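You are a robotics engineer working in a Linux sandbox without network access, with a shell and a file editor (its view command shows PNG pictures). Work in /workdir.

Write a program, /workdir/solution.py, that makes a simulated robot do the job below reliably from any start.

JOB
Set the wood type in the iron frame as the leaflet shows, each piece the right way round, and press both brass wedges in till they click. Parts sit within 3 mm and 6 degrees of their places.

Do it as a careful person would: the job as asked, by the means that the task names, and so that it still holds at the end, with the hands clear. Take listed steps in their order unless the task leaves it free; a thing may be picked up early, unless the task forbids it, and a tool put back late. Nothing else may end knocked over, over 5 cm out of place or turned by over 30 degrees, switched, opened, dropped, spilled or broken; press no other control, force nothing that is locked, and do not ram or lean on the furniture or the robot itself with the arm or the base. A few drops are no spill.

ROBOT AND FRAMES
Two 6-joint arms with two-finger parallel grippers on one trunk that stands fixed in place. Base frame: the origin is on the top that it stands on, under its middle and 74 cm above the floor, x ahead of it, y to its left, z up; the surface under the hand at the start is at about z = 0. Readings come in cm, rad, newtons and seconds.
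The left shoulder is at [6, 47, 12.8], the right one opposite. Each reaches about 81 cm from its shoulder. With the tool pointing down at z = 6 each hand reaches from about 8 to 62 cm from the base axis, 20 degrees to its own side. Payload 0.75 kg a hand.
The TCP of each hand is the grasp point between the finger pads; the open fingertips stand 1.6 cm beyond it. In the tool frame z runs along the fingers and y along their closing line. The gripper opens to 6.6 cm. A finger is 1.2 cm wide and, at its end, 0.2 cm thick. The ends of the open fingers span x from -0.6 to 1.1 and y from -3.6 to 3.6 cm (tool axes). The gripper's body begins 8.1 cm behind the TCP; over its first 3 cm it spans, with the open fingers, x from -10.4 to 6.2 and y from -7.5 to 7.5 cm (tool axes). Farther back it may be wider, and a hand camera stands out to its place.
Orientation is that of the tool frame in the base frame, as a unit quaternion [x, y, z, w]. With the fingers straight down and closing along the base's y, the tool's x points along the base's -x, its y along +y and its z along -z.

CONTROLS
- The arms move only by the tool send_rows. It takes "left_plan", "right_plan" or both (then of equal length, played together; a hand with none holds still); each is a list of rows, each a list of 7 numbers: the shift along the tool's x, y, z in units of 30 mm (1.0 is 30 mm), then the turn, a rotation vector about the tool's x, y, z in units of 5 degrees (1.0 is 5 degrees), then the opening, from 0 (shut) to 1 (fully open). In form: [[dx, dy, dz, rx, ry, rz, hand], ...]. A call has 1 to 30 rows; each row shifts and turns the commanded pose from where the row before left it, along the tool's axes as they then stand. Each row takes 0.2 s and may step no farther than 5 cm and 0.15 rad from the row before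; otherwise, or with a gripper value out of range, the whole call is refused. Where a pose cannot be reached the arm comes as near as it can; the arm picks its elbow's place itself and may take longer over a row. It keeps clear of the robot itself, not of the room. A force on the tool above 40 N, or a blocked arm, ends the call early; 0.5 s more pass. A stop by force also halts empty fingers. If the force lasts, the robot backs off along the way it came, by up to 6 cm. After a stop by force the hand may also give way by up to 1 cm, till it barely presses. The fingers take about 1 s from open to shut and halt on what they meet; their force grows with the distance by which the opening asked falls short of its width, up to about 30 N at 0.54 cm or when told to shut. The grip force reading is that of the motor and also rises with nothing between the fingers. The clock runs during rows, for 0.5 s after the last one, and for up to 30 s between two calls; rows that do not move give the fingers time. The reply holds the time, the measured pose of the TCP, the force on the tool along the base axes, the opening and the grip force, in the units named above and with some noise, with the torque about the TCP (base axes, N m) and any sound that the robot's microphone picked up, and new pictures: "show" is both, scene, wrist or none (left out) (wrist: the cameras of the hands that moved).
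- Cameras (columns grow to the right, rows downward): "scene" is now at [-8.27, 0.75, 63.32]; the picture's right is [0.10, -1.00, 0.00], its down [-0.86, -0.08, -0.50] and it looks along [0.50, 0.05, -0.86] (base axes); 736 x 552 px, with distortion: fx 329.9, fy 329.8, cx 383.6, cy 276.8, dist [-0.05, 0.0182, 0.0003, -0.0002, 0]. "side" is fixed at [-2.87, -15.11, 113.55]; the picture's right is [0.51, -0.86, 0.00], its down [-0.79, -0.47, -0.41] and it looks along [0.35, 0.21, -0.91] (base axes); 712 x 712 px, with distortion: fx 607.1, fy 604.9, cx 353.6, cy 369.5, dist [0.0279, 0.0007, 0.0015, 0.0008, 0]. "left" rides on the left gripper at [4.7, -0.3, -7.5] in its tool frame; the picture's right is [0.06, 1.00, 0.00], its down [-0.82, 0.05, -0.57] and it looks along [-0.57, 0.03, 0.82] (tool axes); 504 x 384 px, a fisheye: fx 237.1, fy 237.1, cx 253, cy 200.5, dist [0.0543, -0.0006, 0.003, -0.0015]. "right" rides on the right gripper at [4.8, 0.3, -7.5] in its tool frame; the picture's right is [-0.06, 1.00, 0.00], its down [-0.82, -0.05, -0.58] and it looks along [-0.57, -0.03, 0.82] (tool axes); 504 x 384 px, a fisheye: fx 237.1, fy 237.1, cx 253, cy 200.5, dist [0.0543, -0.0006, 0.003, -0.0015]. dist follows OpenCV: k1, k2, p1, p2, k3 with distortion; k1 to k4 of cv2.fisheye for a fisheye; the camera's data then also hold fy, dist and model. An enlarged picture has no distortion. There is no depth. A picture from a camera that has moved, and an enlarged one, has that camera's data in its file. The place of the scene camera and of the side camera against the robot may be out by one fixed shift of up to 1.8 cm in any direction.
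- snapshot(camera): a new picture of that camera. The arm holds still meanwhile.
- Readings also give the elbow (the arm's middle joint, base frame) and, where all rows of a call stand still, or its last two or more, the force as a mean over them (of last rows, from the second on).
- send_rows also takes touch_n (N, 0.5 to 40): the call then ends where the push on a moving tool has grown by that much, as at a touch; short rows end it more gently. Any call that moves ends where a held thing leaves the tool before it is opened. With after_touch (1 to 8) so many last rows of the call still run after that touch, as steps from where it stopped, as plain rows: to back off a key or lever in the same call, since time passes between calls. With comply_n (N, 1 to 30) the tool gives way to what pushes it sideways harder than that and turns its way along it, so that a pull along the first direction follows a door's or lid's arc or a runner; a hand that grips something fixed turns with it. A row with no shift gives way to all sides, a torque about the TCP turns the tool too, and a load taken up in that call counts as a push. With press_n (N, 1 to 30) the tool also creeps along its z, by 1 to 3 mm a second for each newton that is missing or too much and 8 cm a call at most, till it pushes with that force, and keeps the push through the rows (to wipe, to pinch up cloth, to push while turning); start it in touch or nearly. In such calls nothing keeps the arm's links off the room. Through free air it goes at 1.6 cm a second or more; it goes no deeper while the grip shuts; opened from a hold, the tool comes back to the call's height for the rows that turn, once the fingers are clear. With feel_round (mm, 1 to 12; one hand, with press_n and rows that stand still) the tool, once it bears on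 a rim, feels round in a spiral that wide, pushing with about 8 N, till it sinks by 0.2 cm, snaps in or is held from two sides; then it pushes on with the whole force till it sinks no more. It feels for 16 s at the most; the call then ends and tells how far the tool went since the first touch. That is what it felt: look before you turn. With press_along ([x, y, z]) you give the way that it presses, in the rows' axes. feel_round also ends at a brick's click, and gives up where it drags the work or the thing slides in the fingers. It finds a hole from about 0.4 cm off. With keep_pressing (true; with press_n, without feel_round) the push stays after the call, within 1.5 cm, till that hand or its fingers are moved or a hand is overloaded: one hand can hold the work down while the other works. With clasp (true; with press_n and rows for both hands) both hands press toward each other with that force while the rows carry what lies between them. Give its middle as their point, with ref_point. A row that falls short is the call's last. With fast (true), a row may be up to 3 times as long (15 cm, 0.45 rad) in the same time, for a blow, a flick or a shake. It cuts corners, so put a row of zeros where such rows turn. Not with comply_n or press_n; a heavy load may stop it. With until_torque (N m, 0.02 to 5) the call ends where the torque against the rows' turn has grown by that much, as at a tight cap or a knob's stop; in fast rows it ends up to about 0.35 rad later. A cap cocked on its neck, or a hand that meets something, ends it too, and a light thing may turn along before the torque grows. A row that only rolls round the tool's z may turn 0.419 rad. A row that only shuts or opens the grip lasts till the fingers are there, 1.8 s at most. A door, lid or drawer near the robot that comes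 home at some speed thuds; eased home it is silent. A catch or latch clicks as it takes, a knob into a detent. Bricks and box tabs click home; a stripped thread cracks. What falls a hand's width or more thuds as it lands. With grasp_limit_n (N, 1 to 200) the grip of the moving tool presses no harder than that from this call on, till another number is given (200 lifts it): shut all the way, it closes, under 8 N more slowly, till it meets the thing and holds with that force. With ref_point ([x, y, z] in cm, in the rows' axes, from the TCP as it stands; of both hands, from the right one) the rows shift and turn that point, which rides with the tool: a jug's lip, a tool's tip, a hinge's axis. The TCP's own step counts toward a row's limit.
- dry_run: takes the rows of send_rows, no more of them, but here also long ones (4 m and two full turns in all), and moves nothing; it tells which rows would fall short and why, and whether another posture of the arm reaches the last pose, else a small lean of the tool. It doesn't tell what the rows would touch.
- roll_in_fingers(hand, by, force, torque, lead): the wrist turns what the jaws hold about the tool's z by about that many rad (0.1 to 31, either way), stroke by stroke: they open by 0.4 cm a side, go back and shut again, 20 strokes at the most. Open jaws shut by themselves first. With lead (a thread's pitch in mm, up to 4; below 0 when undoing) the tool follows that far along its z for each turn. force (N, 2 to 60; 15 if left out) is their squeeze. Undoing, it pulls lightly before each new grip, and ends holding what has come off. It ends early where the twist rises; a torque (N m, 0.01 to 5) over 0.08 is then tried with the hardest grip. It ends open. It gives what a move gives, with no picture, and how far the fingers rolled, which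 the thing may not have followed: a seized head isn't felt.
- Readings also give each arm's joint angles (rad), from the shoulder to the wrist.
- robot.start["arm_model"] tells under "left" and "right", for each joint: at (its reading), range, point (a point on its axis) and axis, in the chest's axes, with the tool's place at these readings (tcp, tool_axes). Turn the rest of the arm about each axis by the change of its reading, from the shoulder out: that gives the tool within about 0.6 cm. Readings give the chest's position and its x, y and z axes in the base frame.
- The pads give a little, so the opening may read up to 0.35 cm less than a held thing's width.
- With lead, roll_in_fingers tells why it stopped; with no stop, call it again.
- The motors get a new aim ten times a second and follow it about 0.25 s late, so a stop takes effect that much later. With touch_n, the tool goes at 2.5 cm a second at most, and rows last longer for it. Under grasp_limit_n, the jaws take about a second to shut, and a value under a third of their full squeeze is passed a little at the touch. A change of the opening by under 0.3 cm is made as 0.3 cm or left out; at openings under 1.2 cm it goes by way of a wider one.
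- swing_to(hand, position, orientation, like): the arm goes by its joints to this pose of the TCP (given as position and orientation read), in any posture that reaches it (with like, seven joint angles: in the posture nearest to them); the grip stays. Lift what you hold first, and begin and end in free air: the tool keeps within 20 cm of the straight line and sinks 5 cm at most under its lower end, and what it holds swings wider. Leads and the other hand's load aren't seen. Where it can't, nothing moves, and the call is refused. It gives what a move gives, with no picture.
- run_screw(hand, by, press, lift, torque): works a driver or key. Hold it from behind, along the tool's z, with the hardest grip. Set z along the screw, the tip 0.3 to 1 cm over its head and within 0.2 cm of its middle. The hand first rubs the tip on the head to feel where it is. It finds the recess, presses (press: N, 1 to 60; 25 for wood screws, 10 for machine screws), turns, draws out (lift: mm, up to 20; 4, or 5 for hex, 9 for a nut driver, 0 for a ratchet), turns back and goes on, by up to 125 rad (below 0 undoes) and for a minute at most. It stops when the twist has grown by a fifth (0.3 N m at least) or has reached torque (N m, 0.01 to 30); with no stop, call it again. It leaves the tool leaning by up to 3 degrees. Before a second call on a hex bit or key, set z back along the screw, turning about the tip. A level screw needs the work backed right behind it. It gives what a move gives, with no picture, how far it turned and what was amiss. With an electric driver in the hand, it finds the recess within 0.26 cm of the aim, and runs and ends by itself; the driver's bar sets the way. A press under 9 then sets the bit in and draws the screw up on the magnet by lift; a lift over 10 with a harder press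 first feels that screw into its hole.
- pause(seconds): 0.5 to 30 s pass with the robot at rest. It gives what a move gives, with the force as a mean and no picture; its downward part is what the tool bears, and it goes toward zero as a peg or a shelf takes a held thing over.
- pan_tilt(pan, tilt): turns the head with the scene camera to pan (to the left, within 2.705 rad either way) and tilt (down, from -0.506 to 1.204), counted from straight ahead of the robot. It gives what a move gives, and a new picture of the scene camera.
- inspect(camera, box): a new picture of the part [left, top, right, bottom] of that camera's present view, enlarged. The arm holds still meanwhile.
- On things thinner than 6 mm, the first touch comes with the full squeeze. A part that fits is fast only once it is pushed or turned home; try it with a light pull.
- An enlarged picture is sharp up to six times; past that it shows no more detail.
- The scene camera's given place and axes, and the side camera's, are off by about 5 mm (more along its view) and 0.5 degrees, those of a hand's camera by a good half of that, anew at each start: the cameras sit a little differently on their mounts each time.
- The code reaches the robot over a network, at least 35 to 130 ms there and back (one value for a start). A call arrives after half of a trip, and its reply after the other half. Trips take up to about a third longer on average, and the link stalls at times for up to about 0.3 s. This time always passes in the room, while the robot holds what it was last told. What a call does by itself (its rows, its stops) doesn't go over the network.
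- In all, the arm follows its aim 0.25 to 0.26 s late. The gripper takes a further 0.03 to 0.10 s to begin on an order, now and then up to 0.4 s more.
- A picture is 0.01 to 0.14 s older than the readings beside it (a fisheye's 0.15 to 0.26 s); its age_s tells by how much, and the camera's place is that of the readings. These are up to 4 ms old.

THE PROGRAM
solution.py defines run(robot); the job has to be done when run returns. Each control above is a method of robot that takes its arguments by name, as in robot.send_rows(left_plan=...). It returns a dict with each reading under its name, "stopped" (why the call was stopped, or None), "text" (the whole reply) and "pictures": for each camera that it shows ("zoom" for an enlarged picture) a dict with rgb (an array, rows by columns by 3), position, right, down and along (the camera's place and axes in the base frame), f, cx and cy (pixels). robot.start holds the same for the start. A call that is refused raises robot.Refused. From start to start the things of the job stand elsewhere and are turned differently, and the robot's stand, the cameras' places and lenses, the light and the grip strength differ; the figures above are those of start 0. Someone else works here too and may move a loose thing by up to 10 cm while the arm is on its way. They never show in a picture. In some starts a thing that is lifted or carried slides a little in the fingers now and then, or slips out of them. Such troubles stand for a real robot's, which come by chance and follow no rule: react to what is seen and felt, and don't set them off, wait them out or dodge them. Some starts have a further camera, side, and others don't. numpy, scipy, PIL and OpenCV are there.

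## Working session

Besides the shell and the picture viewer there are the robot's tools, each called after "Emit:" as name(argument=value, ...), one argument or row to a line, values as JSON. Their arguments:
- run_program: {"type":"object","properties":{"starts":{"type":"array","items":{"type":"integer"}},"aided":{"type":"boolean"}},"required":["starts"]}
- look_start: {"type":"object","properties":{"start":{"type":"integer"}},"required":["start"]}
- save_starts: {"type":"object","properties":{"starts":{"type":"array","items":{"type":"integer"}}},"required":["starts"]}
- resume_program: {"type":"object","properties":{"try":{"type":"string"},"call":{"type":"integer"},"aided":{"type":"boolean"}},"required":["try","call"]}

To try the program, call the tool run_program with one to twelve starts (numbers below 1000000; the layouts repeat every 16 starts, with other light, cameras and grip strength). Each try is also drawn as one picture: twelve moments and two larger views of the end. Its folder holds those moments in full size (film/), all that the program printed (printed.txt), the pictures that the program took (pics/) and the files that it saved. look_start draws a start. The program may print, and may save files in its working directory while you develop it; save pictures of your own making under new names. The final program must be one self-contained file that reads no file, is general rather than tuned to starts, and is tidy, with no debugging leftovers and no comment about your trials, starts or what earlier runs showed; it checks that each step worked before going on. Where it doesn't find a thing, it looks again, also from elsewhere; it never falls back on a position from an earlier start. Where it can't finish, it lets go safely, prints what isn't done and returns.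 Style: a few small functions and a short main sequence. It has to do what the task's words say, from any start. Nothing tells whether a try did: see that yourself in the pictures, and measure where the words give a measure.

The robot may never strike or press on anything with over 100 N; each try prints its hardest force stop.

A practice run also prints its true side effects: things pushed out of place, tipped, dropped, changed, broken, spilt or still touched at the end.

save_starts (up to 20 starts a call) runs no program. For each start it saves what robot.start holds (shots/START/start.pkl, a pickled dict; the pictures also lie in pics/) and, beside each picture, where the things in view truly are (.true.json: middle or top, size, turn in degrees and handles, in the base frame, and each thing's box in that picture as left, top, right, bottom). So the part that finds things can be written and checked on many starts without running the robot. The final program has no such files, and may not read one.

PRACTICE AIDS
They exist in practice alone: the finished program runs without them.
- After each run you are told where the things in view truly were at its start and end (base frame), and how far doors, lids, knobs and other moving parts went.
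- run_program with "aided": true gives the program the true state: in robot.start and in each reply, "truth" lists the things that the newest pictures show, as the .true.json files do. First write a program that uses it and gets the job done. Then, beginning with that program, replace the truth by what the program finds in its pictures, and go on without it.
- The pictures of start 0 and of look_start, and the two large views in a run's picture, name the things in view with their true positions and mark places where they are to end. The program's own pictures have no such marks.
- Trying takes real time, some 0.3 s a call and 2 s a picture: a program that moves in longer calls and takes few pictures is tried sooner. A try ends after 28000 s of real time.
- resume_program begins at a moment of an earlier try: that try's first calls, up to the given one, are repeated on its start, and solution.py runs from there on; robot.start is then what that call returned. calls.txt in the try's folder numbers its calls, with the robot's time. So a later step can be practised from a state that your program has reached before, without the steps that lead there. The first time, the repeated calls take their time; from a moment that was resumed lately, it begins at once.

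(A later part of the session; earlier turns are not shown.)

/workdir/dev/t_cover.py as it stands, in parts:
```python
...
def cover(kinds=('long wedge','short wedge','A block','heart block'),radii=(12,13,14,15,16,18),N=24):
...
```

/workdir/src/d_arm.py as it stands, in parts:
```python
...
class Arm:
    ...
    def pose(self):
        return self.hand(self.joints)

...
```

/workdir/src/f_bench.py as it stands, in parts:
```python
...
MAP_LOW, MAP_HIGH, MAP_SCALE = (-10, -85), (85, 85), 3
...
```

```bash
cd /workdir && cat src/h_actions.py
```

```text
# ---------------------------------------------------------------- moving about and looking

CALIBRATION_VIEWS = ((0, 0, 25), (70, 0, 21), (140, -20, 19), (30, -30, 19), (-40, 0, 17), (-90, -20, 19),
                     (-140, -20, 19), (0, 0, 17))  # the hand's turn and lean in degrees, and its distance
SEARCH_SPOTS = ((26, 64), (42, 52), (30, 30), (44, 20), (20, 8), (42, 0))  # on each arm's own side


def home(arm):
    return pose((26, arm.shoulder[1] * 0.93, 32), DOWN)


def park(bench, arm):
    """Take the arm up and aside, out of the way of the other arm and the head's view."""
    if arm.parked:
        return
    rise(arm)
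    end, up = arm.joints_for(home(arm)), arm.joints_for(raised(arm.pose, max(0, 25 - arm.pose[2, 3])))
    path = None if bench.heights is None else route(bench, arm, end)
    arm.follow(path or arm.line(arm.aim, up, 3) + arm.line(up, end, 3))
    arm.parked = True


def rise(arm):
    T = arm.hand(arm.aim)
    if T[2, 3] < carry_height(arm.held) - 0.3:
        arm.glide(raised(T, carry_height(arm.held) - T[2, 3]), step=1.0)


def travel(bench, arm, T):
    park(bench, bench.other(arm))
    go(bench, arm, T)


def go(bench, arm, T):
    """Take the hand to pose T round all that stands on the table."""
    rise(arm)
    if arm.adrift:
        arm.bias[:], arm.adrift = 0, False
        arm.start_afresh()
    path = route(bench, arm, arm.joints_for(T))
    if path is None:
        raise Trouble(f'the {arm.side} arm has no free way')
    arm.follow(path)
    if np.linalg.norm(arm.miss()) > 1.5:
        arm.start_afresh()
        raise Trouble(f'the {arm.side} arm did not get where it was sent')


def lower(arm, T):
    """Come down to pose T, which should be in free air."""
    if np.abs(arm.joints_for(T) - arm.aim).max() > 0.6:
        raise Trouble(f'the {arm.side} hand would have to swing round too low down')
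    arm.glide(T)
    if arm.miss()[2] < 0.9 or arm.force[2] < 5:
        arm.settle()
    if arm.miss()[2] > 0.5:
        arm.start_afresh()
        raise Trouble(f'the {arm.side} hand met something on its way down')


def fit_frame(bench, arm, view, angle=0.0):
    """Fit the frame in a view from the hand that may point `angle` off; None if it can't be made out."""
    camera = arm.camera(view)
    others = view.fingers + bench.bodies(camera) + ([(arm.held.cover, inv(arm.mount) @ arm.hold)] if arm.held else [])
    if angle:
        fit = search(view, FRAME, inv(camera) @ bench.frame, angle, [20 * angle] * 3 + [1.5 * angle] * 3, others)
    else:
        fit = Fit(view, FRAME, inv(camera) @ bench.frame, [0.15] * 3 + [0.008] * 3, others, reaches=(5, 4, 3, 2, 2))
    trace('frame', arm.side, fit.share, fit.count, untwist(inv(bench.frame) @ camera @ fit.pose) * [1, 1, 1, 57, 57, 57])  #D
    keep('frame', fit.pose)  #D
    return fit if fit.share > 0.55 and fit.count > 50 else None


def sight_frame(bench, arm, views, angle=0.0):
    """Learn the arm's errors from views of the frame."""
    for view in views:
        fit = fit_frame(bench, arm, view, angle)
        if fit:
            arm.note(view.joints, fit)
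    arm.learn(bench.frame)


def sight_fingers(arm):
    """Find where the hand's camera sits from how it sees the fingertips; whether they were made out."""
    shape, expected = fingertips(arm.width), inv(arm.mount)
    lens, steps = View(arm.robot.start['pictures'][arm.side]), np.linspace(-1, 1, 21)
    view = arm.look(lens.box_round(apply(expected, shape.corners) * (1.15, 1.15, 1), 0.3))
    view.fingers = []
    poses = [pose(shift) @ expected for shift in product(steps, steps, (-0.5, 0, 0.5))]
    T = poses[Edges(view, shape, expected).scores(np.array(poses), 4).argmax()]
    fit = Fit(view, shape, T, [0.5] * 3 + [0.002] * 3, reaches=(14, 8, 5, 3, 2, 2))
    trace('fingers', arm.side, fit.share, untwist(inv(fit.pose) @ expected))  #D
    if fit.share > 0.6:
        arm.mount = inv(fit.pose)
    return fit.share > 0.6


def hover(bench, arm, spot, yaw, lean, distance):
    """Take the hand to where its camera looks at a spot, if there is room; whether it went."""
    outward = math.atan2(*(spot - arm.shoulder)[1::-1])
    turn = rot('z', outward + np.radians(yaw)) @ DOWN @ rot('y', -np.radians(lean))
    T = pose(spot - turn @ (arm.mount[:3, 3] + distance * arm.mount[:3, 2]), turn)
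    q = arm.joints_for(T)
    if not (arm.may_aim_at(q) and bench.allows(arm, q, FULL_WIDTH, bench.obstacles(), finger_gap=1.5)):
        return False
    travel(bench, arm, T)
    return True


def calibrate(bench, arm):
    """Learn where the fingers truly are by looking at them and at the frame from several sides."""
    inward = (arm.shoulder - bench.frame[:3, 3]) * (1, 1, 0)
    spot, fingers_seen, views = bench.frame[:3, 3] + max(5, np.linalg.norm(inward) - 56) * unit(inward), False, []
    arm.set_fingers(4.5)
    for angles in CALIBRATION_VIEWS:
        if hover(bench, arm, spot, *angles):
            fingers_seen = fingers_seen or sight_fingers(arm)
            if fingers_seen:
                views.append(arm.look())
                sight_frame(bench, arm, views[-1:], 0.14 if len(arm.sightings) < 2 else 0.08)
    arm.sightings = []
    sight_frame(bench, arm, views)
    if len(arm.sightings) < 4:
        raise Trouble(f'the {arm.side} hand could not make out the frame')
    arm.calibrated = True


def search_by_hand(bench):
    """Look for the pieces that the head cannot see with the hands' cameras."""
    for arm, (x, y) in product(bench.arms, SEARCH_SPOTS):
        arm.opening = FULL_WIDTH
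        if bench.missing() and hover(bench, arm, np.array([x, y * np.sign(arm.shoulder[1]), 0]), 0, -15, 26):
            view = arm.look()
            for close_up in bench.scan(view, arm.camera(view)):
                bench.recognise(*close_up, ALL_RESTS, 0.6)


def sight_piece(bench, arm, piece, slide, needed=0.5, doubt=None):
    """Fit a resting piece that may be `slide` off; its pose is corrected if the fit has the share that is `needed`."""
    view, T = arm.look(), piece.pose
    camera, places = arm.camera(view), apply(T, piece.hull)[:, :2]
    others = view.fingers + bench.bodies(camera, piece, frame=True)
    chart = Chart(view, camera, places.min(0) - slide, places.max(0) + slide, 7, level=T[2, 3])
    turns = np.arange(-4, 5) * (0.02 if piece.long else 0.08)
    slid = chart.match(piece.shape, [swivelled(T, turn) for turn in turns])[2]
    lift = 0.15 if piece.kind in ('block', 'strip') else 0.03
    T, fit = fit_resting(view, camera, piece, [T, slid], others, doubt, lift)
    trace('piece', piece.name, fit.share, fit.count, fit.ends, T[:3, 3], T[:3, 3] - piece.pose[:3, 3])  #D
    keep('piece', piece.name, fit.pose)  #D
    if piece.shows_in(fit, needed):
        piece.pose = T
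    return fit


def views_round(bench, piece):
    """Views of a piece from several sides, with their cameras' poses, as far as the hands can get there."""
    spot = piece.pose[:3, 3]
    for arm in sorted(bench.arms, key=lambda arm: np.linalg.norm(arm.shoulder - spot)):
        arm.opening = FULL_WIDTH
        for yaw in (0, 60, -60, 120, -120):
            if any(hover(bench, arm, spot, yaw, lean, 17 + 4 * piece.long) for lean in (0, -15, -30)):
                view = arm.look()
                yield view, arm.camera(view)


def fit_all_round(bench, piece, T, charts):
    """Fit a piece in each of some charts in turn; how well their edges and colours show it and agree, and its pose."""
    scores = []
    for chart in charts:
        others = chart.view.fingers + bench.bodies(chart.camera, piece, frame=True)
        P, fit = fit_resting(chart.view, chart.camera, piece, [T], others)
        jump = max(0, np.linalg.norm(P[:3, 3] - T[:3, 3]) - 0.2) * bool(scores)
        scores.append(0.4 * (fit.merit - 0.3 * jump) + 0.6 * chart.share(piece.shape, P))
        T = P
    return np.mean(scores), T


def examine(bench, piece):
    """Where it is in doubt on which face a piece lies, and on what, tell that from several sides."""
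    if piece.pose is None:
        raise Trouble(f'the {piece.name} was not found')
    if (lies_flat(piece, piece.pose) and not piece.suspect) or (bench.is_set(piece) and piece.kind != 'wedge'):
        return
    points, poses = apply(piece.pose, piece.shape.corners), [piece.pose]
    charts = [Chart(*seen, points.min(0)[:2] - 4, points.max(0)[:2] + 4, 7, level=piece.pose[2, 3])
              .blank(bench.known(but=piece)) for seen in islice(views_round(bench, piece), 3)]
    if not charts:
        return
    for rest in ALL_RESTS[piece.kind]:
        T = charts[0].match_piece(piece, [rest], max(0, points[:, 2].min()))[2]
        for turn in np.arange(0, 2 * np.pi, np.pi / 2 if abs(rest[2, 0]) > 0.5 else np.pi):
            poses += bench.ways_to_lie(piece, swivelled(T, turn), charts[0])
    results = [fit_all_round(bench, piece, T, charts) for T in poses]
    trace('examined', piece.name, len(charts), *(f'{s:.2f}{T[2, :].round(2)}' for s, T in sorted(results, key=lambda r: -r[0])[:5]))  #D
    score, T = max(results, key=lambda result: result[0] + 0.02 * lies_flat(piece, result[1]))
    if score < 0.3:
        raise Trouble(f'the {piece.name} is not where it was')
    piece.pose = fit_all_round(bench, piece, T, charts)[1]
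    truth(bench, bench.arms[0], piece)  #D


def check_there(piece, fit, needed):
    """Only its ends tell if a long piece was moved along itself; where they don't show, the head is asked twice."""
    if not piece.shows_in(fit, needed) or (piece.long and fit.ends < 0.15 and len(piece.failed) < 2):
        raise Trouble(f'the {piece.name} is not where it was')


def sight_held(bench, arm, view):
    """Find how the held piece now sits between the fingers; whether it was made out.

    A plain stick's slide along itself looks like a tilt, and so does a wedge's tilt like a slide."""
    piece, wedge = arm.held, arm.held.kind == 'wedge'
    shape = piece.in_hand if abs(arm.hold[2, 2]) > 0.6 else piece.shape
    others = [] if wedge else view.fingers + bench.bodies(arm.camera(view), frame=True, sticks=True)
    across, gripped = np.abs(arm.hold[1, :3]).round(), inv(arm.mount) @ arm.first_hold
    plain, slide = piece.kind == 'stick', dict(block=0.3, stick=0.08).get(piece.kind, 0.15)
    spread = np.r_[np.where(across + (plain, 0, 0), 0.04, slide), 0.006 + (0 if wedge else 0.01) * across]
    fit = Fit(view, shape, gripped, spread, others, reaches=(8, 6, 4, 2, 2))
    if fit.share < 0.7:
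        shifts = product([0] if plain else np.arange(-1.5, 1.6, 0.15), np.arange(0, 1.1, 0.15))
        turns = [0] if wedge else np.arange(-0.45, 0.46, 0.015 if piece.long else 0.075)
        slips = np.array([pose((x, 0, z), rot('y', turn)) for (x, z), turn in product(shifts, turns)])
        slips = inv(arm.mount) @ slips @ arm.first_hold
        scores = Edges(view, shape, gripped, others).scores(slips, 3)
        slipped = Fit(view, shape, slips[scores.argmax()], spread, others)
        trace('   slip?', fit.share, fit.count, slipped.share, slipped.count)  #D
        if slipped.count > fit.count and slipped.share > max(0.5, fit.share + 0.14):
            fit, arm.first_hold = slipped, arm.mount @ slipped.pose
    trace('held', piece.name, fit.share, fit.count, untwist(inv(gripped) @ fit.pose) * [1, 1, 1, 57, 57, 57])  #D
    keep('held', piece.name, fit.pose)  #D
    if piece.shows_in(fit, 0.4):
        arm.hold = arm.mount @ fit.pose
    return piece.shows_in(fit, 0.4)


# ---------------------------------------------------------------- handling the pieces

def grasp(arm, piece, grip, hold):
    """Shut the fingers on a piece that is at pose `hold` in the hand's axes."""
    opening, width = arm.opening, grip_width(piece, grip)
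    arm.set_fingers(0)
    trace('gripped', piece.name, arm.width, width, untwist(hold @ grip) * [1, 1, 1, 57, 57, 57])  #D
    if not width - 0.5 < arm.width < width + 0.25:
        arm.set_fingers(opening)
        raise Trouble(f'the fingers missed the {piece.name}')
    arm.hold = arm.first_hold = pose(hold[:3, 3] * (1, 0, 1), inv(grip)[:3, :3])
    arm.held, piece.pose = piece, None


def pick(bench, piece, move):
    """Look at a piece from above and again from close by, take it and lift it; false if it lies another way round."""
    arm, before = move.arm, piece.pose
    arm.opening, above = move.opening, carried(piece.pose @ move.grip)
    if lean_of(above) > 0.5 and bench.allows(arm, arm.joints_for(plumb(above)), arm.opening, bench.obstacles()):
        above = plumb(above)
    travel(bench, arm, above)
    check_there(piece, sight_piece(bench, arm, piece, 2.5, doubt=None if piece.suspect else 0.15), 0.5)
    if (piece.pose[:3, :3] * before[:3, :3]).sum() < 2.5:
        return False
    leaning = lean_of(piece.pose @ move.grip) > lean_of(above) + 0.1
    if leaning:
        travel(bench, arm, carried(piece.pose @ move.grip))
    lower(arm, raised(piece.pose @ move.grip, 1.4))
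    check_there(piece, sight_piece(bench, arm, piece, 0.8, needed=0.7 if leaning else 0.5), 0.35 if leaning else 0.5)
    lower(arm, piece.pose @ move.grip)
    grasp(arm, piece, move.grip, inv(arm.pose) @ piece.pose)
    rise(arm)
    return True


def let_go(arm, spare):
    piece = arm.held
    piece.pose, arm.held = levelled(piece, arm.pose @ arm.hold), None
    arm.set_fingers(arm.width + spare)
    arm.aim = arm.joints


def set_down(arm):
    """Lower the held piece straight down till it rests on the table or on something else, and let go."""
    while arm.held:
        foot = apply(arm.hand(arm.aim) @ arm.hold, arm.held.shape.corners)[:, 2].min()
        if foot < -0.05 or arm.miss()[2] > 0.5:
            return let_go(arm, 1.2)
        arm.glide(raised(arm.hand(arm.aim), -min(0.5, foot + 0.1)), step=0.3)


def put_down(bench, arm, T):
    """Lay the held piece on the table at pose T."""
    piece = arm.held
    travel(bench, arm, carried(T @ inv(arm.hold), piece))
    sight_held(bench, arm, arm.look())
    lower(arm, raised(T @ inv(arm.hold), 0.8))
    set_down(arm)
    piece.pose = raised(piece.pose, -apply(piece.pose, piece.shape.corners)[:, 2].min())
    rise(arm)


def lay_aside(bench, arm):
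    """Put down what the hand holds, if it still does."""
    piece = arm.held
    if piece is None:
        return
    arm.set_fingers(0)
    if arm.width < grip_width(piece, inv(arm.hold)) - 0.6:
        arm.held = None
        return
    rise(arm)
    obstacles = bench.obstacles()
    for rest in USUAL_RESTS[piece.kind] + ON_SIDE + ALL_RESTS[piece.kind]:
        for T in free_poses(bench, piece, rest, obstacles) if points_down(pose(turn=rest) @ inv(arm.hold)) else ():
            if room_for(bench, arm, raised(T @ inv(arm.hold), 0.6), arm.width + 1.2, obstacles):
                return put_down(bench, arm, T)
    raise Trouble(f'there is no room to put the {piece.name} down')


def hand_over(grip, bench, giver, T):
    """Hold the piece at pose T in the air, take it there with the other hand, and lay it down with that."""
    piece, taker = giver.held, bench.other(giver)
    travel(bench, giver, T @ inv(giver.hold))
    if not sight_held(bench, giver, giver.look()):
        raise Trouble(f'the {piece.name} cannot be made out in the hand')
    lower(giver, T @ inv(giver.hold))
    taker.opening = grip_width(piece, grip) + 2.5
    go(bench, taker, T @ grip @ BACK)
    try:
        lower(taker, T @ grip)
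        grasp(taker, piece, grip, inv(taker.pose) @ giver.pose @ giver.hold)
        giver.held = None
        giver.set_fingers(giver.width + 2.5)
    finally:
        empty = giver if taker.held else taker
        empty.glide(empty.pose @ BACK)
    lay_aside(bench, taker)


def on_the_way(piece, seat, way, forward, aside, height, tilt=0.0):
    """A pose of a piece near its seat: shifted along itself (`way` tells which end leads), aside, raised and tilted."""
    turn = Rotation.from_rotvec(way * tilt * piece.goal[:3, 1]).as_matrix() @ seat[:3, :3]
    foot = seat[:3, 3] * (1, 1, 0) + way * forward * piece.goal[:3, 0] + (0, aside, height)
    return pose(foot, turn) @ pose((0, 0, piece.size[2] / 2))


def entry(bench, piece, seat, way):
    """The steps, for `on_the_way`, that lead a piece to its seat: first in free air, then along the walls.

    A piece that fits closely between two walls goes in with one end first, is slid to that wall and levelled."""
    if piece.kind == 'block':
        neighbour = bench.pieces[bench.pieces.index(piece) - 1]
        least = 0 if neighbour.long else max(0, (inv(bench.frame) @ neighbour.pose - neighbour.goal)[0, 3])
        gap = way * min(least + 0.9, (least + HALF_X - seat[0, 3] - piece.size[0] / 2) / 2)
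        return [(gap, 0, TYPE_HEIGHT + 0.5), (gap, 0, WALL + 0.35)], [(gap, 0, 0.4), (-0.25 * way, 0, 0.4)]
    if piece.kind == 'wedge':
        tilt = math.asin(1.1 / piece.size[0])
        return ([(-0.45, 0, TYPE_HEIGHT + 0.9, tilt), (-0.45, 0, WALL + 0.9, tilt)],
                [(-0.45, 0, WALL, tilt), (0.35, 0, WALL, tilt), (0.3, 0, WALL - 0.55), (0.1, 0, 0.5)])
    aside = -np.sign(seat[1, 3]) if abs(seat[1, 3]) > 3 else 0
    return [(-1.5, aside, WALL + 1.9, 0.1)], [(-1.5, aside, 1.15, 0.1), (0.45, aside, 0.4), (0, aside, 0.2),
                                              (0, -0.2 * aside, 0.15), (0, -0.1 * aside, -0.05)]


def feel_for_wall(arm, T, forward):
    """Slide the held piece on from pose T, 1.5 cm short of a wall, till it stops; that tells how it is held."""
    for distance in np.arange(1.0, 3.6, 0.5):
        arm.glide(pose(distance * forward) @ T @ inv(arm.hold), step=0.4)
        lag = -arm.miss() @ forward
        trace('   wall?', distance, lag, arm.force)  #D
        if lag > 0.42:
            arm.hold = arm.first_hold = inv(arm.pose) @ pose((1.5 - distance + lag) * forward) @ arm.pose @ arm.hold
            return
    raise Trouble(f'the {arm.held.name} did not meet the wall of the frame')


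def hemmed_in(arm, backward):
    """Whether the held piece's trailing end has dropped behind its wall, so that the piece can't be drawn back."""
    T = arm.pose
    arm.glide(pose(backward) @ T, step=0.4)
    lag = -arm.miss() @ backward
    trace('   hemmed in?', lag, arm.force)  #D
    arm.glide(T, step=0.4)
    return lag > 0.5


def try_entry(bench, arm, seat, way):
    """Lead the held piece into the frame; whether it got down to its seat."""
    piece = arm.held
    free, touching = ([bench.frame @ on_the_way(piece, seat, way, *step) for step in steps]
                      for steps in entry(bench, piece, seat, way))
    travel(bench, arm, carried(free[0] @ inv(arm.hold), piece))
    if not sight_held(bench, arm, arm.look()):
        raise Trouble(f'the {piece.name} cannot be made out in the hand')
    lower(arm, free[0] @ inv(arm.hold))
    view = arm.look()
    sight_held(bench, arm, view)
    sight_frame(bench, arm, [view])
    for T in free:
        lower(arm, T @ inv(arm.hold))
    for T in touching:
        arm.glide(T @ inv(arm.hold), step=0.4)
        trace('touch', untwist(inv(T) @ arm.pose @ arm.hold)[3:] * 57, (inv(bench.frame) @ arm.pose @ arm.hold)[:3, 3] - seat[:3, 3], 'aim', (inv(bench.frame) @ T)[:3, 3] - seat[:3, 3], arm.force, arm.joints[2])  #D
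        truth(bench, arm, piece)  #D
        if piece.long and T is touching[0]:
            feel_for_wall(arm, T, way * bench.frame[:3, 0])
    height = (inv(bench.frame) @ arm.pose @ arm.hold)[2, 3] - piece.goal[2, 3]
    if piece.long and 0.3 < height < 1.1:
        return hemmed_in(arm, -way * bench.frame[:3, 0])
    return height < dict(wedge=1.1, block=0.85).get(piece.kind, 0.45)


def insert(bench, arm, T):
    """Set the held piece on its seat in the frame, at pose T, and see that it is there."""
    piece, seat = arm.held, inv(bench.frame) @ T
    way = np.sign((piece.goal[:3, 0] @ (seat @ inv(arm.hold))[:3, :3]) @ (-1, 1, 0))
    if not any(try_entry(bench, arm, seat, way * end) for end in (1, -1, 1)):
        raise Trouble(f'the {piece.name} does not go into the frame')
    let_go(arm, 0.6)
    piece.pose[2, 3] = STONE_TOP + piece.goal[2, 3]
    rise(arm)
    seen = piece.shows_in(sight_piece(bench, arm, piece, 1.2, needed=0.35), 0.35)
    trace('in frame', piece.name, untwist(inv(piece.goal) @ inv(bench.frame) @ piece.pose) * [1, 1, 1, 57, 57, 57])  #D
    truth(bench, arm, piece)  #D
    if not (seen and bench.is_set(piece)):
        raise Trouble(f'the {piece.name} was not seen in its place')


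def bare_hand(bench, poses):
    """The arm and the half turn about z with which shut fingers best reach poses given in the frame's axes."""
    choices = []
    for arm, turn, lean in product(bench.arms, (np.eye(4), HALF_TURN), np.radians([0, 10, 20])):
        outward = unit((bench.frame[:3, 3] - arm.shoulder) * (1, 1, 0))
        tipped = Rotation.from_rotvec(lean * np.cross(outward, (0, 0, 1))).as_matrix()
        hands = [pose((bench.frame @ T)[:3, 3], tipped @ (bench.frame @ T @ turn)[:3, :3]) for T in poses]
        joints = [arm.joints_for(T) for T in hands + [carried(hands[0])]]
        if all(arm.may_aim_at(q) and bench.allows(arm, q, 0, bench.obstacles(), finger_gap=-2) for q in joints):
            cost = strain(arm, hands[0]) + 0.3 * arm.parked + 0.05 * abs(joints[0][5] - arm.aim[5])
            choices.append((cost, arm, hands))
    if not choices:
        raise Trouble('no hand reaches into the frame')
    return min(choices, key=lambda choice: choice[0])[1:]


def reach_in(bench, points, way):
    """Bring shut fingers, closing along `way`, over the first of some points in the frame; the hand's poses at them."""
    arm, hands = bare_hand(bench, [grip_pose(point, way, (0, 0, -1)) for point in points])
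    arm.opening = 0.0
    travel(bench, arm, carried(hands[0]))
    sight_frame(bench, arm, [arm.look()])
    return arm, hands


def push(bench, pieces, start, end, later):
    """Close pieces up with shut fingertips, from one point of the frame to another, unless a `later` piece is in."""
    save_state(bench)  #D
    clear_frame(bench, but=None)
    if any(piece.clicked or bench.is_set(piece) for piece in later):
        return
    start, end = np.array(start), np.array(end)
    way = unit((end - start) * (1, 1, 0))
    points = [(*start[:2], TYPE_HEIGHT + 0.3), start, end, end - 0.5 * way]
    arm, (above, first, last, back) = reach_in(bench, points, way)
    for deeper in (0, 0.3, 0.6):
        lower(arm, above)
        lower(arm, raised(first, 0.6))
        arm.glide(raised(first, -deeper), raised(last, -deeper), step=0.3)
        tips = (inv(bench.frame) @ arm.pose)[:3, 3]
        trace('pushed', tips, end, arm.force, (end - tips) @ way)  #D
        arm.glide(back, step=0.3)
        rise(arm)
        rode_over = tips[2] > pieces[0].size[2] - 0.2
        if not rode_over:
            break
    if rode_over or (end - tips) @ way > 0.85:
        raise Trouble(f'the {pieces[0].name} does not close up')
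    for piece in pieces:
        piece.pose = bench.frame @ max(piece.goal, piece.seat, key=lambda T: T[:3, 3] @ way)
        truth(bench, arm, piece)  #D


def bear_down(bench, arm, wedge):
    """From just above a wedge, press harder and harder till a click is heard; where the fingertips got to."""
    down = arm.pose[2, :3] * -1
    for force in (6, 14, 21, 28):
        arm.send([[0] * 7] * 12, press_n=force, press_along=list(down))
        tips = (inv(bench.frame) @ arm.pose)[:3, 3]
        trace('press', force, tips, arm.force, 'snap' * arm.click)  #D
        if arm.click or tips[2] > wedge.size[2] + 0.5:
            break
    arm.send([[*(-0.3 * down), 0, 0, 0, 0]] * 4)
    arm.start_afresh()
    return tips


def press(bench, wedge):
    """Press a wedge down till it clicks; the arm gives way outward under the load, and the aim allows for that."""
    save_state(bench)  #D
    arm, (above,) = reach_in(bench, [(*wedge.goal[:2, 3], wedge.size[2] + 0.8)], wedge.goal[:3, 1])
    above = pose(0.25 * unit((arm.shoulder - above[:3, 3]) * (1, 1, 0))) @ above
    for _ in range(3):
        lower(arm, above)
        tips = bear_down(bench, arm, wedge)
        truth(bench, arm, wedge)  #D
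        if bench.heard_click():
            wedge.clicked = True
            return rise(arm)
        if tips[2] > wedge.size[2] + 0.5:
            break
        above = pose(bench.frame[:3, :2] @ np.clip(wedge.goal[:2, 3] - tips[:2], -0.25, 0.25)) @ above
    rise(arm)
    wedge.pose, wedge.suspect = None, True
    raise Trouble(f'the {wedge.name} did not click')


# ---------------------------------------------------------------- the job

def move_piece(bench, piece, aside=False):
    """Make the next move with a piece; one that fails is remembered."""
    if piece.moves >= MOST_MOVES:
        raise Trouble(f'the {piece.name} has been moved too often')
    move = next_move(bench, piece, aside)
    trace('MOVE', piece.name, move.arm.side, 'final' if move.finish is insert else move.target[:3, 3], move.cost, move.opening,  #D
          np.degrees(lean_of(piece.pose @ move.grip)), np.degrees(lean_of(move.target @ move.grip)))  #D
    try:
        taken = pick(bench, piece, move)
        piece.moves += 1
        if taken:
            move.finish(bench, move.arm, move.target)
    except Trouble:
        piece.failed, piece.suspect = piece.failed + [move], True
        raise


def clear_frame(bench, but):
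    """Take to the table whatever else has fallen onto the frame."""
    for piece in bench.pieces:
        if piece is not but and bench.is_astray(piece):
            piece.suspect = True
            examine(bench, piece)
            if bench.is_astray(piece):
                move_piece(bench, piece, aside=True)


def set_piece(bench, piece):
    """Bring a piece into the frame, by way of the table if it has to be turned or to change hands."""
    save_state(bench)  #D
    examine(bench, piece)
    while not bench.is_set(piece):
        clear_frame(bench, but=piece)
        move_piece(bench, piece)
        if not bench.is_set(piece):
            examine(bench, piece)


def clear_hands(bench):
    for arm in bench.arms:
        lay_aside(bench, arm)
    for arm in bench.arms:
        park(bench, arm)


def get_ready(bench):
    """Empty and park the hands, find everything, and get to know the arms."""
    clear_hands(bench)
    if bench.heights is None:
        bench.map_table()
    bench.survey()
    for arm in bench.arms:
        if not arm.calibrated:
            calibrate(bench, arm)
            trace('errors', np.degrees(arm.errors[:6]), arm.errors[6:9], np.degrees(arm.errors[9:12]))  #D
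    search_by_hand(bench)


def confirm(bench, pieces, is_right):
    """Check from the head, with the hands out of the way, that pieces are where they belong."""
    clear_hands(bench)
    bench.check_frame()
    for piece in pieces:
        if not is_right(piece):
            raise Trouble(f'the {piece.name} is not seen in its place')


def set_type(bench):
    """The leaflet's steps; those that are done already are passed over."""
    strip, far_stick, near_stick, *blocks, long_wedge, short_wedge = bench.pieces
    set_piece(bench, strip)
    set_piece(bench, far_stick)
    push(bench, [far_stick, strip], (0, -0.9, 0.7), (0, 1.9, 0.7), later=blocks)
    set_piece(bench, near_stick)
    if (inv(bench.frame) @ near_stick.pose - near_stick.seat)[1, 3] > 0.25:
        push(bench, [near_stick], (0, -1.2, 0.7), (0, -3.15, 0.7), later=blocks)
    for block in blocks:
        set_piece(bench, block)
    push(bench, [near_stick] + blocks, (0, -5.78, 0.9), (0, -4.4, 0.7), later=[long_wedge])
    push(bench, blocks[::-1], (11.1, -0.2, 1.2), (10.0, -0.2, 1.2), later=[short_wedge])
    confirm(bench, bench.pieces[:-2], bench.is_set)
    for wedge in (long_wedge, short_wedge):
        if not wedge.clicked:
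            set_piece(bench, wedge)
            press(bench, wedge)
    confirm(bench, bench.pieces, bench.sits_true)


def give_up(bench):
    """Leave the hands empty and clear, and say what is left to do."""
    for arm in bench.arms:
        for step in (partial(lay_aside, bench), set_down, partial(park, bench)):
            try:
                step(arm)
            except Exception as trouble:
                print(f'Trouble in clearing the {arm.side} hand: {trouble}.')
    for piece in bench.pieces:
        if not bench.sits_true(piece):
            print(f'Not done: the {piece.name} is not in its place.')
        elif piece.kind == 'wedge' and not piece.clicked:
            print(f'Not done: the {piece.name} was not heard to click.')


def run(robot):
    bench, troubles = Bench(robot), Counter()
    while max(troubles.values(), default=0) < 4 and sum(troubles.values()) < 30:
        try:
            get_ready(bench)
            set_type(bench)
            return print('The type is set, and both wedges have clicked.')
        except Exception as trouble:
            print(f'Looking again, because {trouble}.')
            trace('TROUBLE', trouble)  #D
            isinstance(trouble, Trouble) or __import__('traceback').print_exc(file=__import__('sys').stdout)  #D
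            troubles[str(trouble), sum(map(bench.is_set, bench.pieces))] += 1
    give_up(bench)
```

```bash
cd /workdir && sed -n 1,190p src/f_bench.py; cat dev/t_base.py; cat dev/t_cover2.py
```

```text
# ---------------------------------------------------------------- the table and what stands on it

PANS, HEAD_TILT = (0.0, 0.6, -0.6), 1.0
MAP_LOW, MAP_HIGH, MAP_SCALE = (-10, -85), (85, 85), 3
CARD_SLOPE, CARD_HEIGHT, CLUTTER_HEIGHT = 3.0, 28.0, 2.5
FRAME_BOXES = np.array([(solid.corners.min(0), solid.corners.max(0)) for solid in FRAME.solids])


def off_the_robot(points):
    """Whether points keep off the trunk and the bases of the arms."""
    x, y, z = points.T
    return not ((np.hypot(x, y) < np.where(z < 4, 5.5, 4)) | ((np.hypot(x - 6, np.abs(y) - 47) < 8.5) & (z < 16))).any()


class Bench:
    """All that is known of the table: the frame's pose, the pieces, and the heights of what is in the way."""

    def __init__(self, robot):
        self.robot, self.pieces = robot, leaflet_pieces()
        self.arms = [Arm(robot, side) for side in ('left', 'right')]
        self.frame, self.heights, self.mat = None, None, None

    def other(self, arm):
        return self.arms[arm is self.arms[0]]

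    def heard_click(self):
        """Whether a click has been heard since this was last asked."""
        heard = any(arm.click for arm in self.arms)
        for arm in self.arms:
            arm.click = False
        return heard

    def known(self, but=None):
        """The frame and the pieces that have been found, as (shape, pose)."""
        return [(FRAME, self.frame)] + [(p.shape, p.pose) for p in self.pieces if p.pose is not None and p is not but]

    def bodies(self, camera, but=None, frame=False, sticks=False):
        """What the known pieces may hide, and the frame and sticks if asked for, as (shape, pose) in camera axes."""
        known = [(p.shape if sticks and p.kind == 'stick' else p.cover, p.pose)
                 for p in self.pieces if p.pose is not None and p is not but]
        return [(shape, inv(camera) @ T) for shape, T in known + [(FRAME, self.frame)] * frame]

    def on_stone(self, point, margin=0.0):
        low, high = FRAME_BOXES[0]
        xy = apply(inv(self.frame), (*point[:2], 0))[:2]
        return bool(((xy > low[:2] - margin) & (xy < high[:2] + margin)).all())

    def is_set(self, piece):
        """Whether a piece stands in the frame the right way round, near enough to be pushed to its place."""
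        if piece.pose is None:
            return False
        at = inv(self.frame) @ piece.pose
        low, high = np.sort([piece.seat[:2, 3], piece.goal[:2, 3]], axis=0)
        near = ((at[:2, 3] > low - 0.9) & (at[:2, 3] < high + 0.9)).all() and abs(at[2, 3] - piece.goal[2, 3]) < 0.35
        turn = wrap(yaw_of(at) - yaw_of(piece.goal), np.pi if piece.symmetric else 2 * np.pi)
        return bool(near and at[2, 2] > 0.99 and abs(turn) < 0.2)

    def is_astray(self, piece):
        """Whether a piece lies on the frame or its stone, but not in its place."""
        return piece.pose is not None and self.on_stone(piece.pose[:3, 3]) and not self.is_set(piece)

    def sits_true(self, piece):
        """Whether a piece is within 3 mm and 6 degrees of its place; a stick is held there by its neighbours."""
        if not self.is_set(piece):
            return False
        off = inv(piece.goal) @ inv(self.frame) @ piece.pose
        return piece.kind == 'stick' or (np.hypot(*off[:2, 3]) < 0.3 and abs(wrap(yaw_of(off), np.pi)) < np.radians(6))

    def scene_view(self, pan):
        """A view from the head, and the camera's pose as the frame in it tells."""
        view = View(self.robot.pan_tilt(pan=pan, tilt=HEAD_TILT)['pictures']['scene'])
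        frame = self.frame
        if frame is None:
            turns = [flat(35, 0, STONE_TOP, yaw) for yaw in np.radians(np.arange(-135, -44, 3))]
            frame = Chart(view, view.pose, (5, -60), (70, 60), 2, level=STONE_TOP).match(FRAME, turns)[2]
        spread = [1.5, 1.5, 1.5, 0.015, 0.015, 0.03]
        fit = search(view, FRAME, inv(view.pose) @ frame, 0.03, spread, self.bodies(view.pose))
        trace('scene', pan, fit.share)  #D
        if fit.share < 0.5:
            return view, view.pose
        if self.frame is None:
            seen = view.pose @ fit.pose
            self.frame = flat(*seen[:2, 3], STONE_TOP, yaw_of(seen))
        return view, self.frame @ inv(fit.pose)

    def zoom(self, view, camera, low, high):
        corners = [(x, y, z) for x in (low[0], high[0]) for y in (low[1], high[1]) for z in (0, 3)]
        box = view.box_round(apply(inv(camera), corners), 0.2)
        return View(self.robot.inspect(camera='scene', box=box)['pictures']['zoom'])

    def map_table(self):
        """Find the frame, and map the cards, which lean back from their feet, and the other clutter."""
        for pan in PANS + PANS[:1]:
            view, camera = self.scene_view(pan)
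            if self.frame is not None and pan == 0:
                break
        if self.frame is None:
            raise Trouble('the iron frame was not found')
        chart = Chart(view, camera, MAP_LOW, MAP_HIGH, MAP_SCALE).blank(self.known())

        def broad(cells, size):
            square = np.ones((int(size * MAP_SCALE) | 1,) * 2)
            return cv2.morphologyEx(cells.astype(np.uint8), cv2.MORPH_OPEN, square) > 0

        clutter = broad(chart.chances[..., STONE:].sum(-1) > 0.5, 6.5)
        cards = clutter & broad(chart.chances[..., STONE] > 0.5, 1.5) & (chart.places[..., 0] > 30)
        behind = np.cumsum(np.maximum.accumulate(cards, axis=1), axis=1) / MAP_SCALE
        self.heights = np.maximum(np.minimum(behind * CARD_SLOPE, CARD_HEIGHT), clutter * CLUTTER_HEIGHT)
        places = chart.places[broad(chart.chances[..., TABLE] > 0.5, 3)][:, :2]
        self.mat = places.min(0), places.max(0)

    def check_frame(self):
        """Forget the pose of any piece that should be in the frame and is not seen there; returns the close-up."""
        view, camera = self.scene_view(0)
        corners = apply(self.frame, FRAME.corners)[:, :2]
        low, high = corners.min(0), corners.max(0)
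        view = self.zoom(view, camera, low, high)
        fit = Fit(view, FRAME, inv(camera) @ self.frame, [0.5] * 3 + [0.008] * 3, self.bodies(camera))
        camera, shares = self.frame @ inv(fit.pose), {}
        trace('check', fit.share, fit.count)  #D
        keep('frame', fit.pose)  #D
        for piece in sorted(filter(self.is_set, self.pieces), key=lambda piece: piece.kind == 'stick'):
            others = [(shape, inv(camera) @ T) for shape, T in self.known(but=piece)]
            piece.pose, seen = fit_resting(view, camera, piece, [piece.pose], others, doubt=0.15)
            shares[piece] = seen.share
            keep('piece', piece.name, seen.pose)  #D
        chart = Chart(view, camera, low, high, 7, level=STONE_TOP + BODY)
        depth, agreement = chart.compare(self.known())
        for piece, share in shares.items():
            shown = np.isfinite(depth) & (chart.compare([(piece.shape, piece.pose)])[0] == depth)
            trace('   check', piece.name, share, agreement[shown].mean(), untwist(inv(piece.goal) @ inv(self.frame) @ piece.pose) * [1, 1, 1, 57, 57, 57])  #D
            if agreement[shown].sum() <= (1 - share) * shown.sum():
                piece.pose = None
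        return view, camera, low, high

    def survey(self):
        """Find all pieces that are not in their places, from as many sides as it takes."""
        close_ups = [self.check_frame()]
        for piece in self.pieces:
            piece.pose = piece.pose if self.is_set(piece) else None
        self.recognise(*close_ups[0], USUAL_RESTS, 0.68)
        for pan in PANS:
            if self.missing():
                close_ups += self.scan(*self.scene_view(pan))
        for needed, close_up in product((0.6, 0.45), close_ups):
            self.recognise(*close_up, ALL_RESTS, needed)

    def scan(self, view, camera):
        """Try each patch of colour in a view for missing pieces that lie as usual; returns the close-ups."""
        close_ups, blobs = [], Chart(view, camera, MAP_LOW, MAP_HIGH, MAP_SCALE).blank(self.known()).blobs()
        for low, high, on_mat in sorted(blobs, key=lambda blob: -blob[2]):
            middle, low, high = (low + high) / 2, low - 2.5, high + 2.5
            known = any(p.pose is not None and np.linalg.norm(p.pose[:2, 3] - middle) < 1.2 for p in self.pieces)
            on_table = (middle > self.mat[0] + 1).all() and (middle < self.mat[1] - 1).all()
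            if self.missing() and on_table and not known and (on_mat > 0.25 or self.on_stone(middle, 3)):
                close_ups.append((view if view.fingers else self.zoom(view, camera, low, high), camera, low, high))
                self.recognise(*close_ups[-1], USUAL_RESTS, 0.68)
        return close_ups

    def missing(self):
        return [piece for piece in self.pieces if piece.pose is None]

    def recognise(self, view, camera, low, high, rests, needed):
        """Give a pose to each missing piece that an enlarged view shows between two corners."""
        chart = Chart(view, camera, low, high, 7).blank(self.known())
        floor = STONE_TOP * self.on_stone((low + high) / 2)
        while self.missing() and chart.coloured_area() > 4:
            fitting = [p for p in self.missing() if not p.long or max(high - low) > 18]
            for group in ([p for p in fitting if p.long], [p for p in fitting if not p.long]):
                finds = [(*chart.match_piece(p, rests[p.kind], floor), p) for p in group]
                finds.sort(key=lambda find: (-find[0], abs((inv(self.frame) @ find[2] - find[3].goal)[1, 3])))
                trace('match', [(p.name, round(area, 1), round(share, 2)) for area, share, _, p in finds[:2]])  #D
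                if finds and finds[0][1] > needed:
                    break
            else:
                return
            _, _, T, piece = finds[0]
            others = self.bodies(camera, frame=True)
            T, fit = fit_resting(view, camera, piece, [T], others, doubt=0)
            fits = [(T, fit) if abs(P[2, 3] - T[2, 3]) < 0.3 else fit_resting(view, camera, piece, [P], others)
                    for P in self.ways_to_lie(piece, T, chart)]
            T, fit = max(fits, key=lambda pair: pair[1].merit + 0.1 * lies_flat(piece, pair[0]))
            trace('   found', piece.name, T[:3, 3], T[2, :3], *[fit.merit for _, fit in fits])  #D
            if fit.merit < 0.35 * needed:
                return
            piece.pose, piece.suspect = T, piece.suspect or rests is ALL_RESTS
            chart.blank([(piece.shape, piece.pose)])

    def ways_to_lie(self, piece, T, chart):
        """The lowest and the highest pose in which a piece that looks level at T in a chart could be at rest."""
from cases import *
import time
quiet()
def from_state(run,k):
    St=pickle.load(open(f'/workdir/runs/{run}/states.pkl','rb')); st=pickle.loads(St[k])
    class R: start=St['start']
    b=Bench(R); vars(b).update(st['bench'])
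    for p,d in zip(b.pieces,st['pieces']): vars(p).update({k:v for k,v in d.items() if k not in('goal','seat','hull','size')})
    for a,d in zip(b.arms,st['arms']): vars(a).update(d); a.held=None
    return b
if __name__=='__main__':
  for run in sorted(os.path.basename(r) for pat in sys.argv[1:] for r in glob.glob(f'/workdir/runs/{pat}*')):
    St=pickle.load(open(f'/workdir/runs/{run}/states.pkl','rb')); done=set()
    for k in sorted(k for k in St if k!='start'):
        b=from_state(run,k)
        p=next((p for p in b.pieces if not b.is_set(p)),None)
        if p is None or p.pose is None or p.name in done: continue
        done.add(p.name)
        if np.hypot(p.pose[0,3]-6,abs(p.pose[1,3])-47)>21: continue
        out=[]
        for m in (7.5,7.7,7.9):
            lib.BASE_MARGIN=m if m else -1
            try: mv=next_move(b,p,False); out.append('%s lean %2.0f open %.1f cost %.2f %s'%(mv.arm.side,np.degrees(lean_of(p.pose@mv.grip)),mv.opening,mv.cost,'in' if mv.finish is insert else 'relay'))
            except Trouble as e: out.append('NONE')
        print(run,p.name,p.pose[:2,3],' | '.join(out),flush=True)
from t_cover import *
import cv2
b=Bs[0]; p=next(p for p in b.pieces if p.name=='long wedge'); ob=b.obstacles(but=p)
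print(b.mat)
for b in Bs[:2]:
  p=next(p for p in b.pieces if p.name=='long wedge'); ob=b.obstacles(but=p)
  for s in (1,-1):
    print('side',s,'errors',b.arms[s<0].errors[:9])
    for y in range(70,26,-2):
        row=''
        for x in range(2,32,2):
            if np.hypot(x-6,y-47)<12: row+='  #'; continue
            k=sum(any(True for _ in holds_on(b,p,resting(p,ON_SIDE[0],x,s*y,yaw),loose_grips(p),ob)) for yaw in np.radians([0,45,90,135,180,225,270,315]))
            c=np.clip((np.array([x,s*y])-MAP_LOW)*MAP_SCALE,0,None).astype(int)
            row+=' %s%s'%('.' if k==8 else k,'h' if b.heights[c[1],c[0]]>0 else ' ')
        print('%3d'%(s*y),row)
  break
```

```bash
cd /workdir/dev && export OMP_NUM_THREADS=1 && cat t_cover.py && timeout 550 python t_cover2.py
```

```text
from t_base import *
rng=np.random.default_rng(0)
runs=['043_start252','043_start253','043_start248','043_start255']
Bs=[]
for run in runs:
    St=pickle.load(open(f'/workdir/runs/{run}/states.pkl','rb')); b=from_state(run,sorted(k for k in St if k!='start')[2])
    for p in b.pieces: p.pose=None
    Bs.append(b)
def cover(kinds=('long wedge','short wedge','A block','heart block'),radii=(12,13,14,15,16,18),N=24):
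  for name in kinds:
    out=[]
    for r in radii:
        ok=n=0; rng=np.random.default_rng(int(r*10))
        while n<N:
            b=Bs[n%4]; p=next(p for p in b.pieces if p.name==name); s=rng.choice([-1,1]); th=rng.uniform(-1.2,1.6)
            T=resting(p,USUAL_RESTS[p.kind][0],6+r*math.cos(th),s*(47-r*math.sin(th)),rng.uniform(0,2*np.pi))
            c=apply(T,p.shape.corners)
            if np.hypot(c[:,0]-6,np.abs(c[:,1])-47).min()<10.6 :
                if r<12.5 and rng.random()<0.02: break
                continue
            n+=1; ok+=any(True for _ in holds_on(b,p,T,loose_grips(p),b.obstacles(but=p)))
        out.append('%d:%d/%d'%(r,ok,n))
    print(name,*out,flush=True)
if __name__=='__main__': cover()
(array([-10., -70.]), array([71.33, 67.  ]))
side 1 errors [ 0.    0.    0.   -0.02  0.01 -0.01  0.36 -1.13 -0.07]
 70  0  0h 0h 0h 0h 0h 0h 0h 0h 0h 0h 0h 0h 0h 0h
 68  0  0h 0h 0h 0h 0h 0h 0h 0h 0h 0h 0h 0h 0h 0h
 66  4  0  0  0  0  4  4  4  4  4  4  4  4  4  4 
 64  .  6  6  6  4  4  .  .  .  .  .  .  .  .  . 
 62  2  2  0  0  0  0  6  .  .  .  .  .  .  .  . 
 60  0  0  0h 0h 0h 0  4  6  .  .  .  .  .  .  . 
 58   #  #  #  #  # 0  4  .  .  .  .  .  .  .  . 
 56   #  #  #  #  #  # 2  .  .  .  .  .  .  .  . 
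 54   #  #  #  #  #  #  # 4  .  .  .  .  .  .  . 
 52   #  #  #  #  #  #  #  # .  .  .  .  .  .  . 
 50   #  #  #  #  #  #  #  # 0  .  .  .  .  .  . 
 48   #  #  #  #  #  #  #  # 0  .  .  .  .  .  . 
 46   #  #  #  #  #  #  #  # 0  .  .  .  .  .  . 
 44   #  #  #  #  #  #  #  # 0  .  .  .  .  .  . 
 42   #  #  #  #  #  #  #  # 0  .  .  .  .  .  . 
 40   #  #  #  #  #  #  # 0  .  .  .  .  .  .  . 
 38   #  #  #  #  #  # 0  4  .  .  .  .  .  .  . 
 36   #  #  #  #  # 0  4  .  .  .  .  .  .  .  . 
 34  4  4  4  4  4  .  .  .  .  .  .  .  .  .  . 
 32  .  .  .  .  .  .  .  .  .  .  .  .  .  .  . 
 30  .  .  .  .  .  .  .  .  .  .  .  .  .  .  . 
 28  .  .  .  .  .  .  .  .  .  .  .  .  .  .  . 
side -1 errors [ 0.    0.   -0.01 -0.04  0.06 -0.03  0.4  -1.16  0.11]
-70  0  0  0  0  0  0  0  0  0  0  0  0  0  0  0 
-68  0  0  0  0  0  0  2  2  2  2  6  6  6  6  6 
-66  0  0  0  0  0  0  0  4  4  .  .  .  .  .  . 
-64  0  0  0h 0h 0h 0  0  0  .  .  .  .  .  .  . 
-62  0  0  0h 0h 0h 0  2  6  .  .  .  .  .  .  . 
-60  0  0h 0h 0h 0h 0h 0  4  6  .  .  .  .  .  . 
-58   #  #  #  #  # 0h 0h 4  4  .  .  .  .  .  . 
-56   #  #  #  #  #  # 0h 0  .  .  .  .  .  .  . 
-54   #  #  #  #  #  #  # 0  .  .  .  .  .  .  . 
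-52   #  #  #  #  #  #  #  # 6  .  .  .  .  .  . 
-50   #  #  #  #  #  #  #  # 4  .  .  .  .  .  . 
-48   #  #  #  #  #  #  #  # 4  .  .  .  .  .  . 
-46   #  #  #  #  #  #  #  # 4  .  .  .  .  .  . 
-44   #  #  #  #  #  #  #  # .  .  .  .  .  .  . 
-42   #  #  #  #  #  #  #  # .  .  .  .  .  .  . 
-40   #  #  #  #  #  #  # 6  .  .  .  .  .  .  . 
-38   #  #  #  #  #  # .  .  .  .  .  .  .  .  . 
-36   #  #  #  #  # .  .  .  .  .  .  .  .  .  . 
-34  .  .  .  .  .  .  .  .  .  .  .  .  .  .  . 
-32  .  .  .  .  .  .  .  .  .  .  .  .  .  .  . 
-30  .  .  .  .  .  .  .  .  .  .  .  .  .  .  . 
-28  .  .  .  .  .  .  .  .  .  .  .  .  .  .  . 
```

View /workdir/start0/pics/000_scene.png

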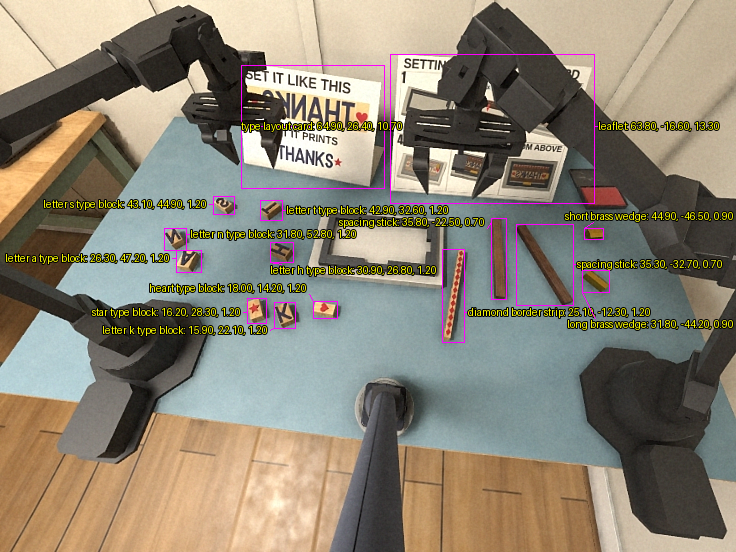

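```bash
cd /workdir && cat runs/044_start1004/printed.txt; ls runs/044_start1004 | head; ls runs/044_start1004/pics | wc -l; df -h /workdir | tail -1; sed -n 1,200p src/c_things.py | grep -n "hand_points" -A22 | head -60
```

```text
Looking again, because the left arm was stopped: out of reach.
Looking again, because the long wedge is not where it was.
Looking again, because the right arm was stopped: out of reach.
Looking again, because no hand can get at the long wedge.
Looking again, because no hand can get at the long wedge.
Looking again, because the right arm was stopped: out of reach.
Looking again, because no hand can get at the long wedge.
Looking again, because no hand can get at the long wedge.
Not done: the long wedge is not in its place.
Not done: the short wedge is not in its place.
calls.txt
film
film.png
pics
printed.txt
solution.py
350
/dev/vda        252G   16G   66G  20% /
132:def hand_points(width):
133-    """Points on the fingers and, second, on the rest of the hand, for checking clearances."""
134-    low, high = np.array(FINGERTIP)
135-    sections = [low + (high - low) * t for t in (0, 0.15, 0.3, 0.5, 0.75, 1, 1.5, 2, 2.6)]
136-    fingers = [(x, side * (width / 2 + y), z) for x0, x1, y0, y1, z in sections
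137-               for x in np.linspace(x0, x1, 3) for y in (y0, y1) for side in (-1, 1)]
138-    body = [point for x0, x1, y0, y1, z0, z1 in HAND_BOXES
139-            for point in product(*(np.linspace(a, b, 2 + int((b - a) / 4)) for a, b in ((x0, x1), (y0, y1), (z0, z1))))]
140-    return np.array(fingers), np.array(body)
141-
142-
143-FRAME = frame_shape()
```

```bash
cd /workdir/dev && export OMP_NUM_THREADS=1 && cat > t_cover3.py <<'EOF'
from t_cover import *
import t_cover
def unclutter():
    for b in Bs:
        H,W=b.heights.shape
        x,y=np.meshgrid(np.arange(W)/MAP_SCALE+MAP_LOW[0],np.arange(H)/MAP_SCALE+MAP_LOW[1])
        b.heights=b.heights*(np.hypot(x-6,np.abs(y)-47)>20)
print('as is'); cover(kinds=('long wedge','short wedge','A block'),radii=(13,14,15,16),N=24)
unclutter(); print('uncluttered'); cover(kinds=('long wedge','short wedge','A block'),radii=(13,14,15,16),N=24)
old=loose_grips
def wider(piece):
    for g in old(piece):
        yield g
        if abs(g[0,1])<0.5:
            for x in (1,-1): yield pose((x*piece.size[0]/4,0,0))@g
t_cover.loose_grips=wider
print('off-centre'); cover(kinds=('long wedge','short wedge','A block'),radii=(13,14,15,16),N=24)
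EOF
timeout 570 python t_cover3.py
```

```text
as is
long wedge 13:12/24 14:20/24 15:24/24 16:23/24
short wedge 13:13/24 14:20/24 15:24/24 16:23/24
A block 13:11/24 14:20/24 15:24/24 16:23/24
uncluttered
long wedge 13:13/24 14:23/24 15:24/24 16:23/24
short wedge 13:14/24 14:23/24 15:24/24 16:23/24
A block 13:11/24 14:22/24 15:24/24 16:23/24
off-centre
long wedge 13:15/24 14:24/24 15:24/24 16:23/24
short wedge 13:17/24 14:24/24 15:24/24 16:23/24
A block 13:16/24 14:23/24 15:24/24 16:23/24
```

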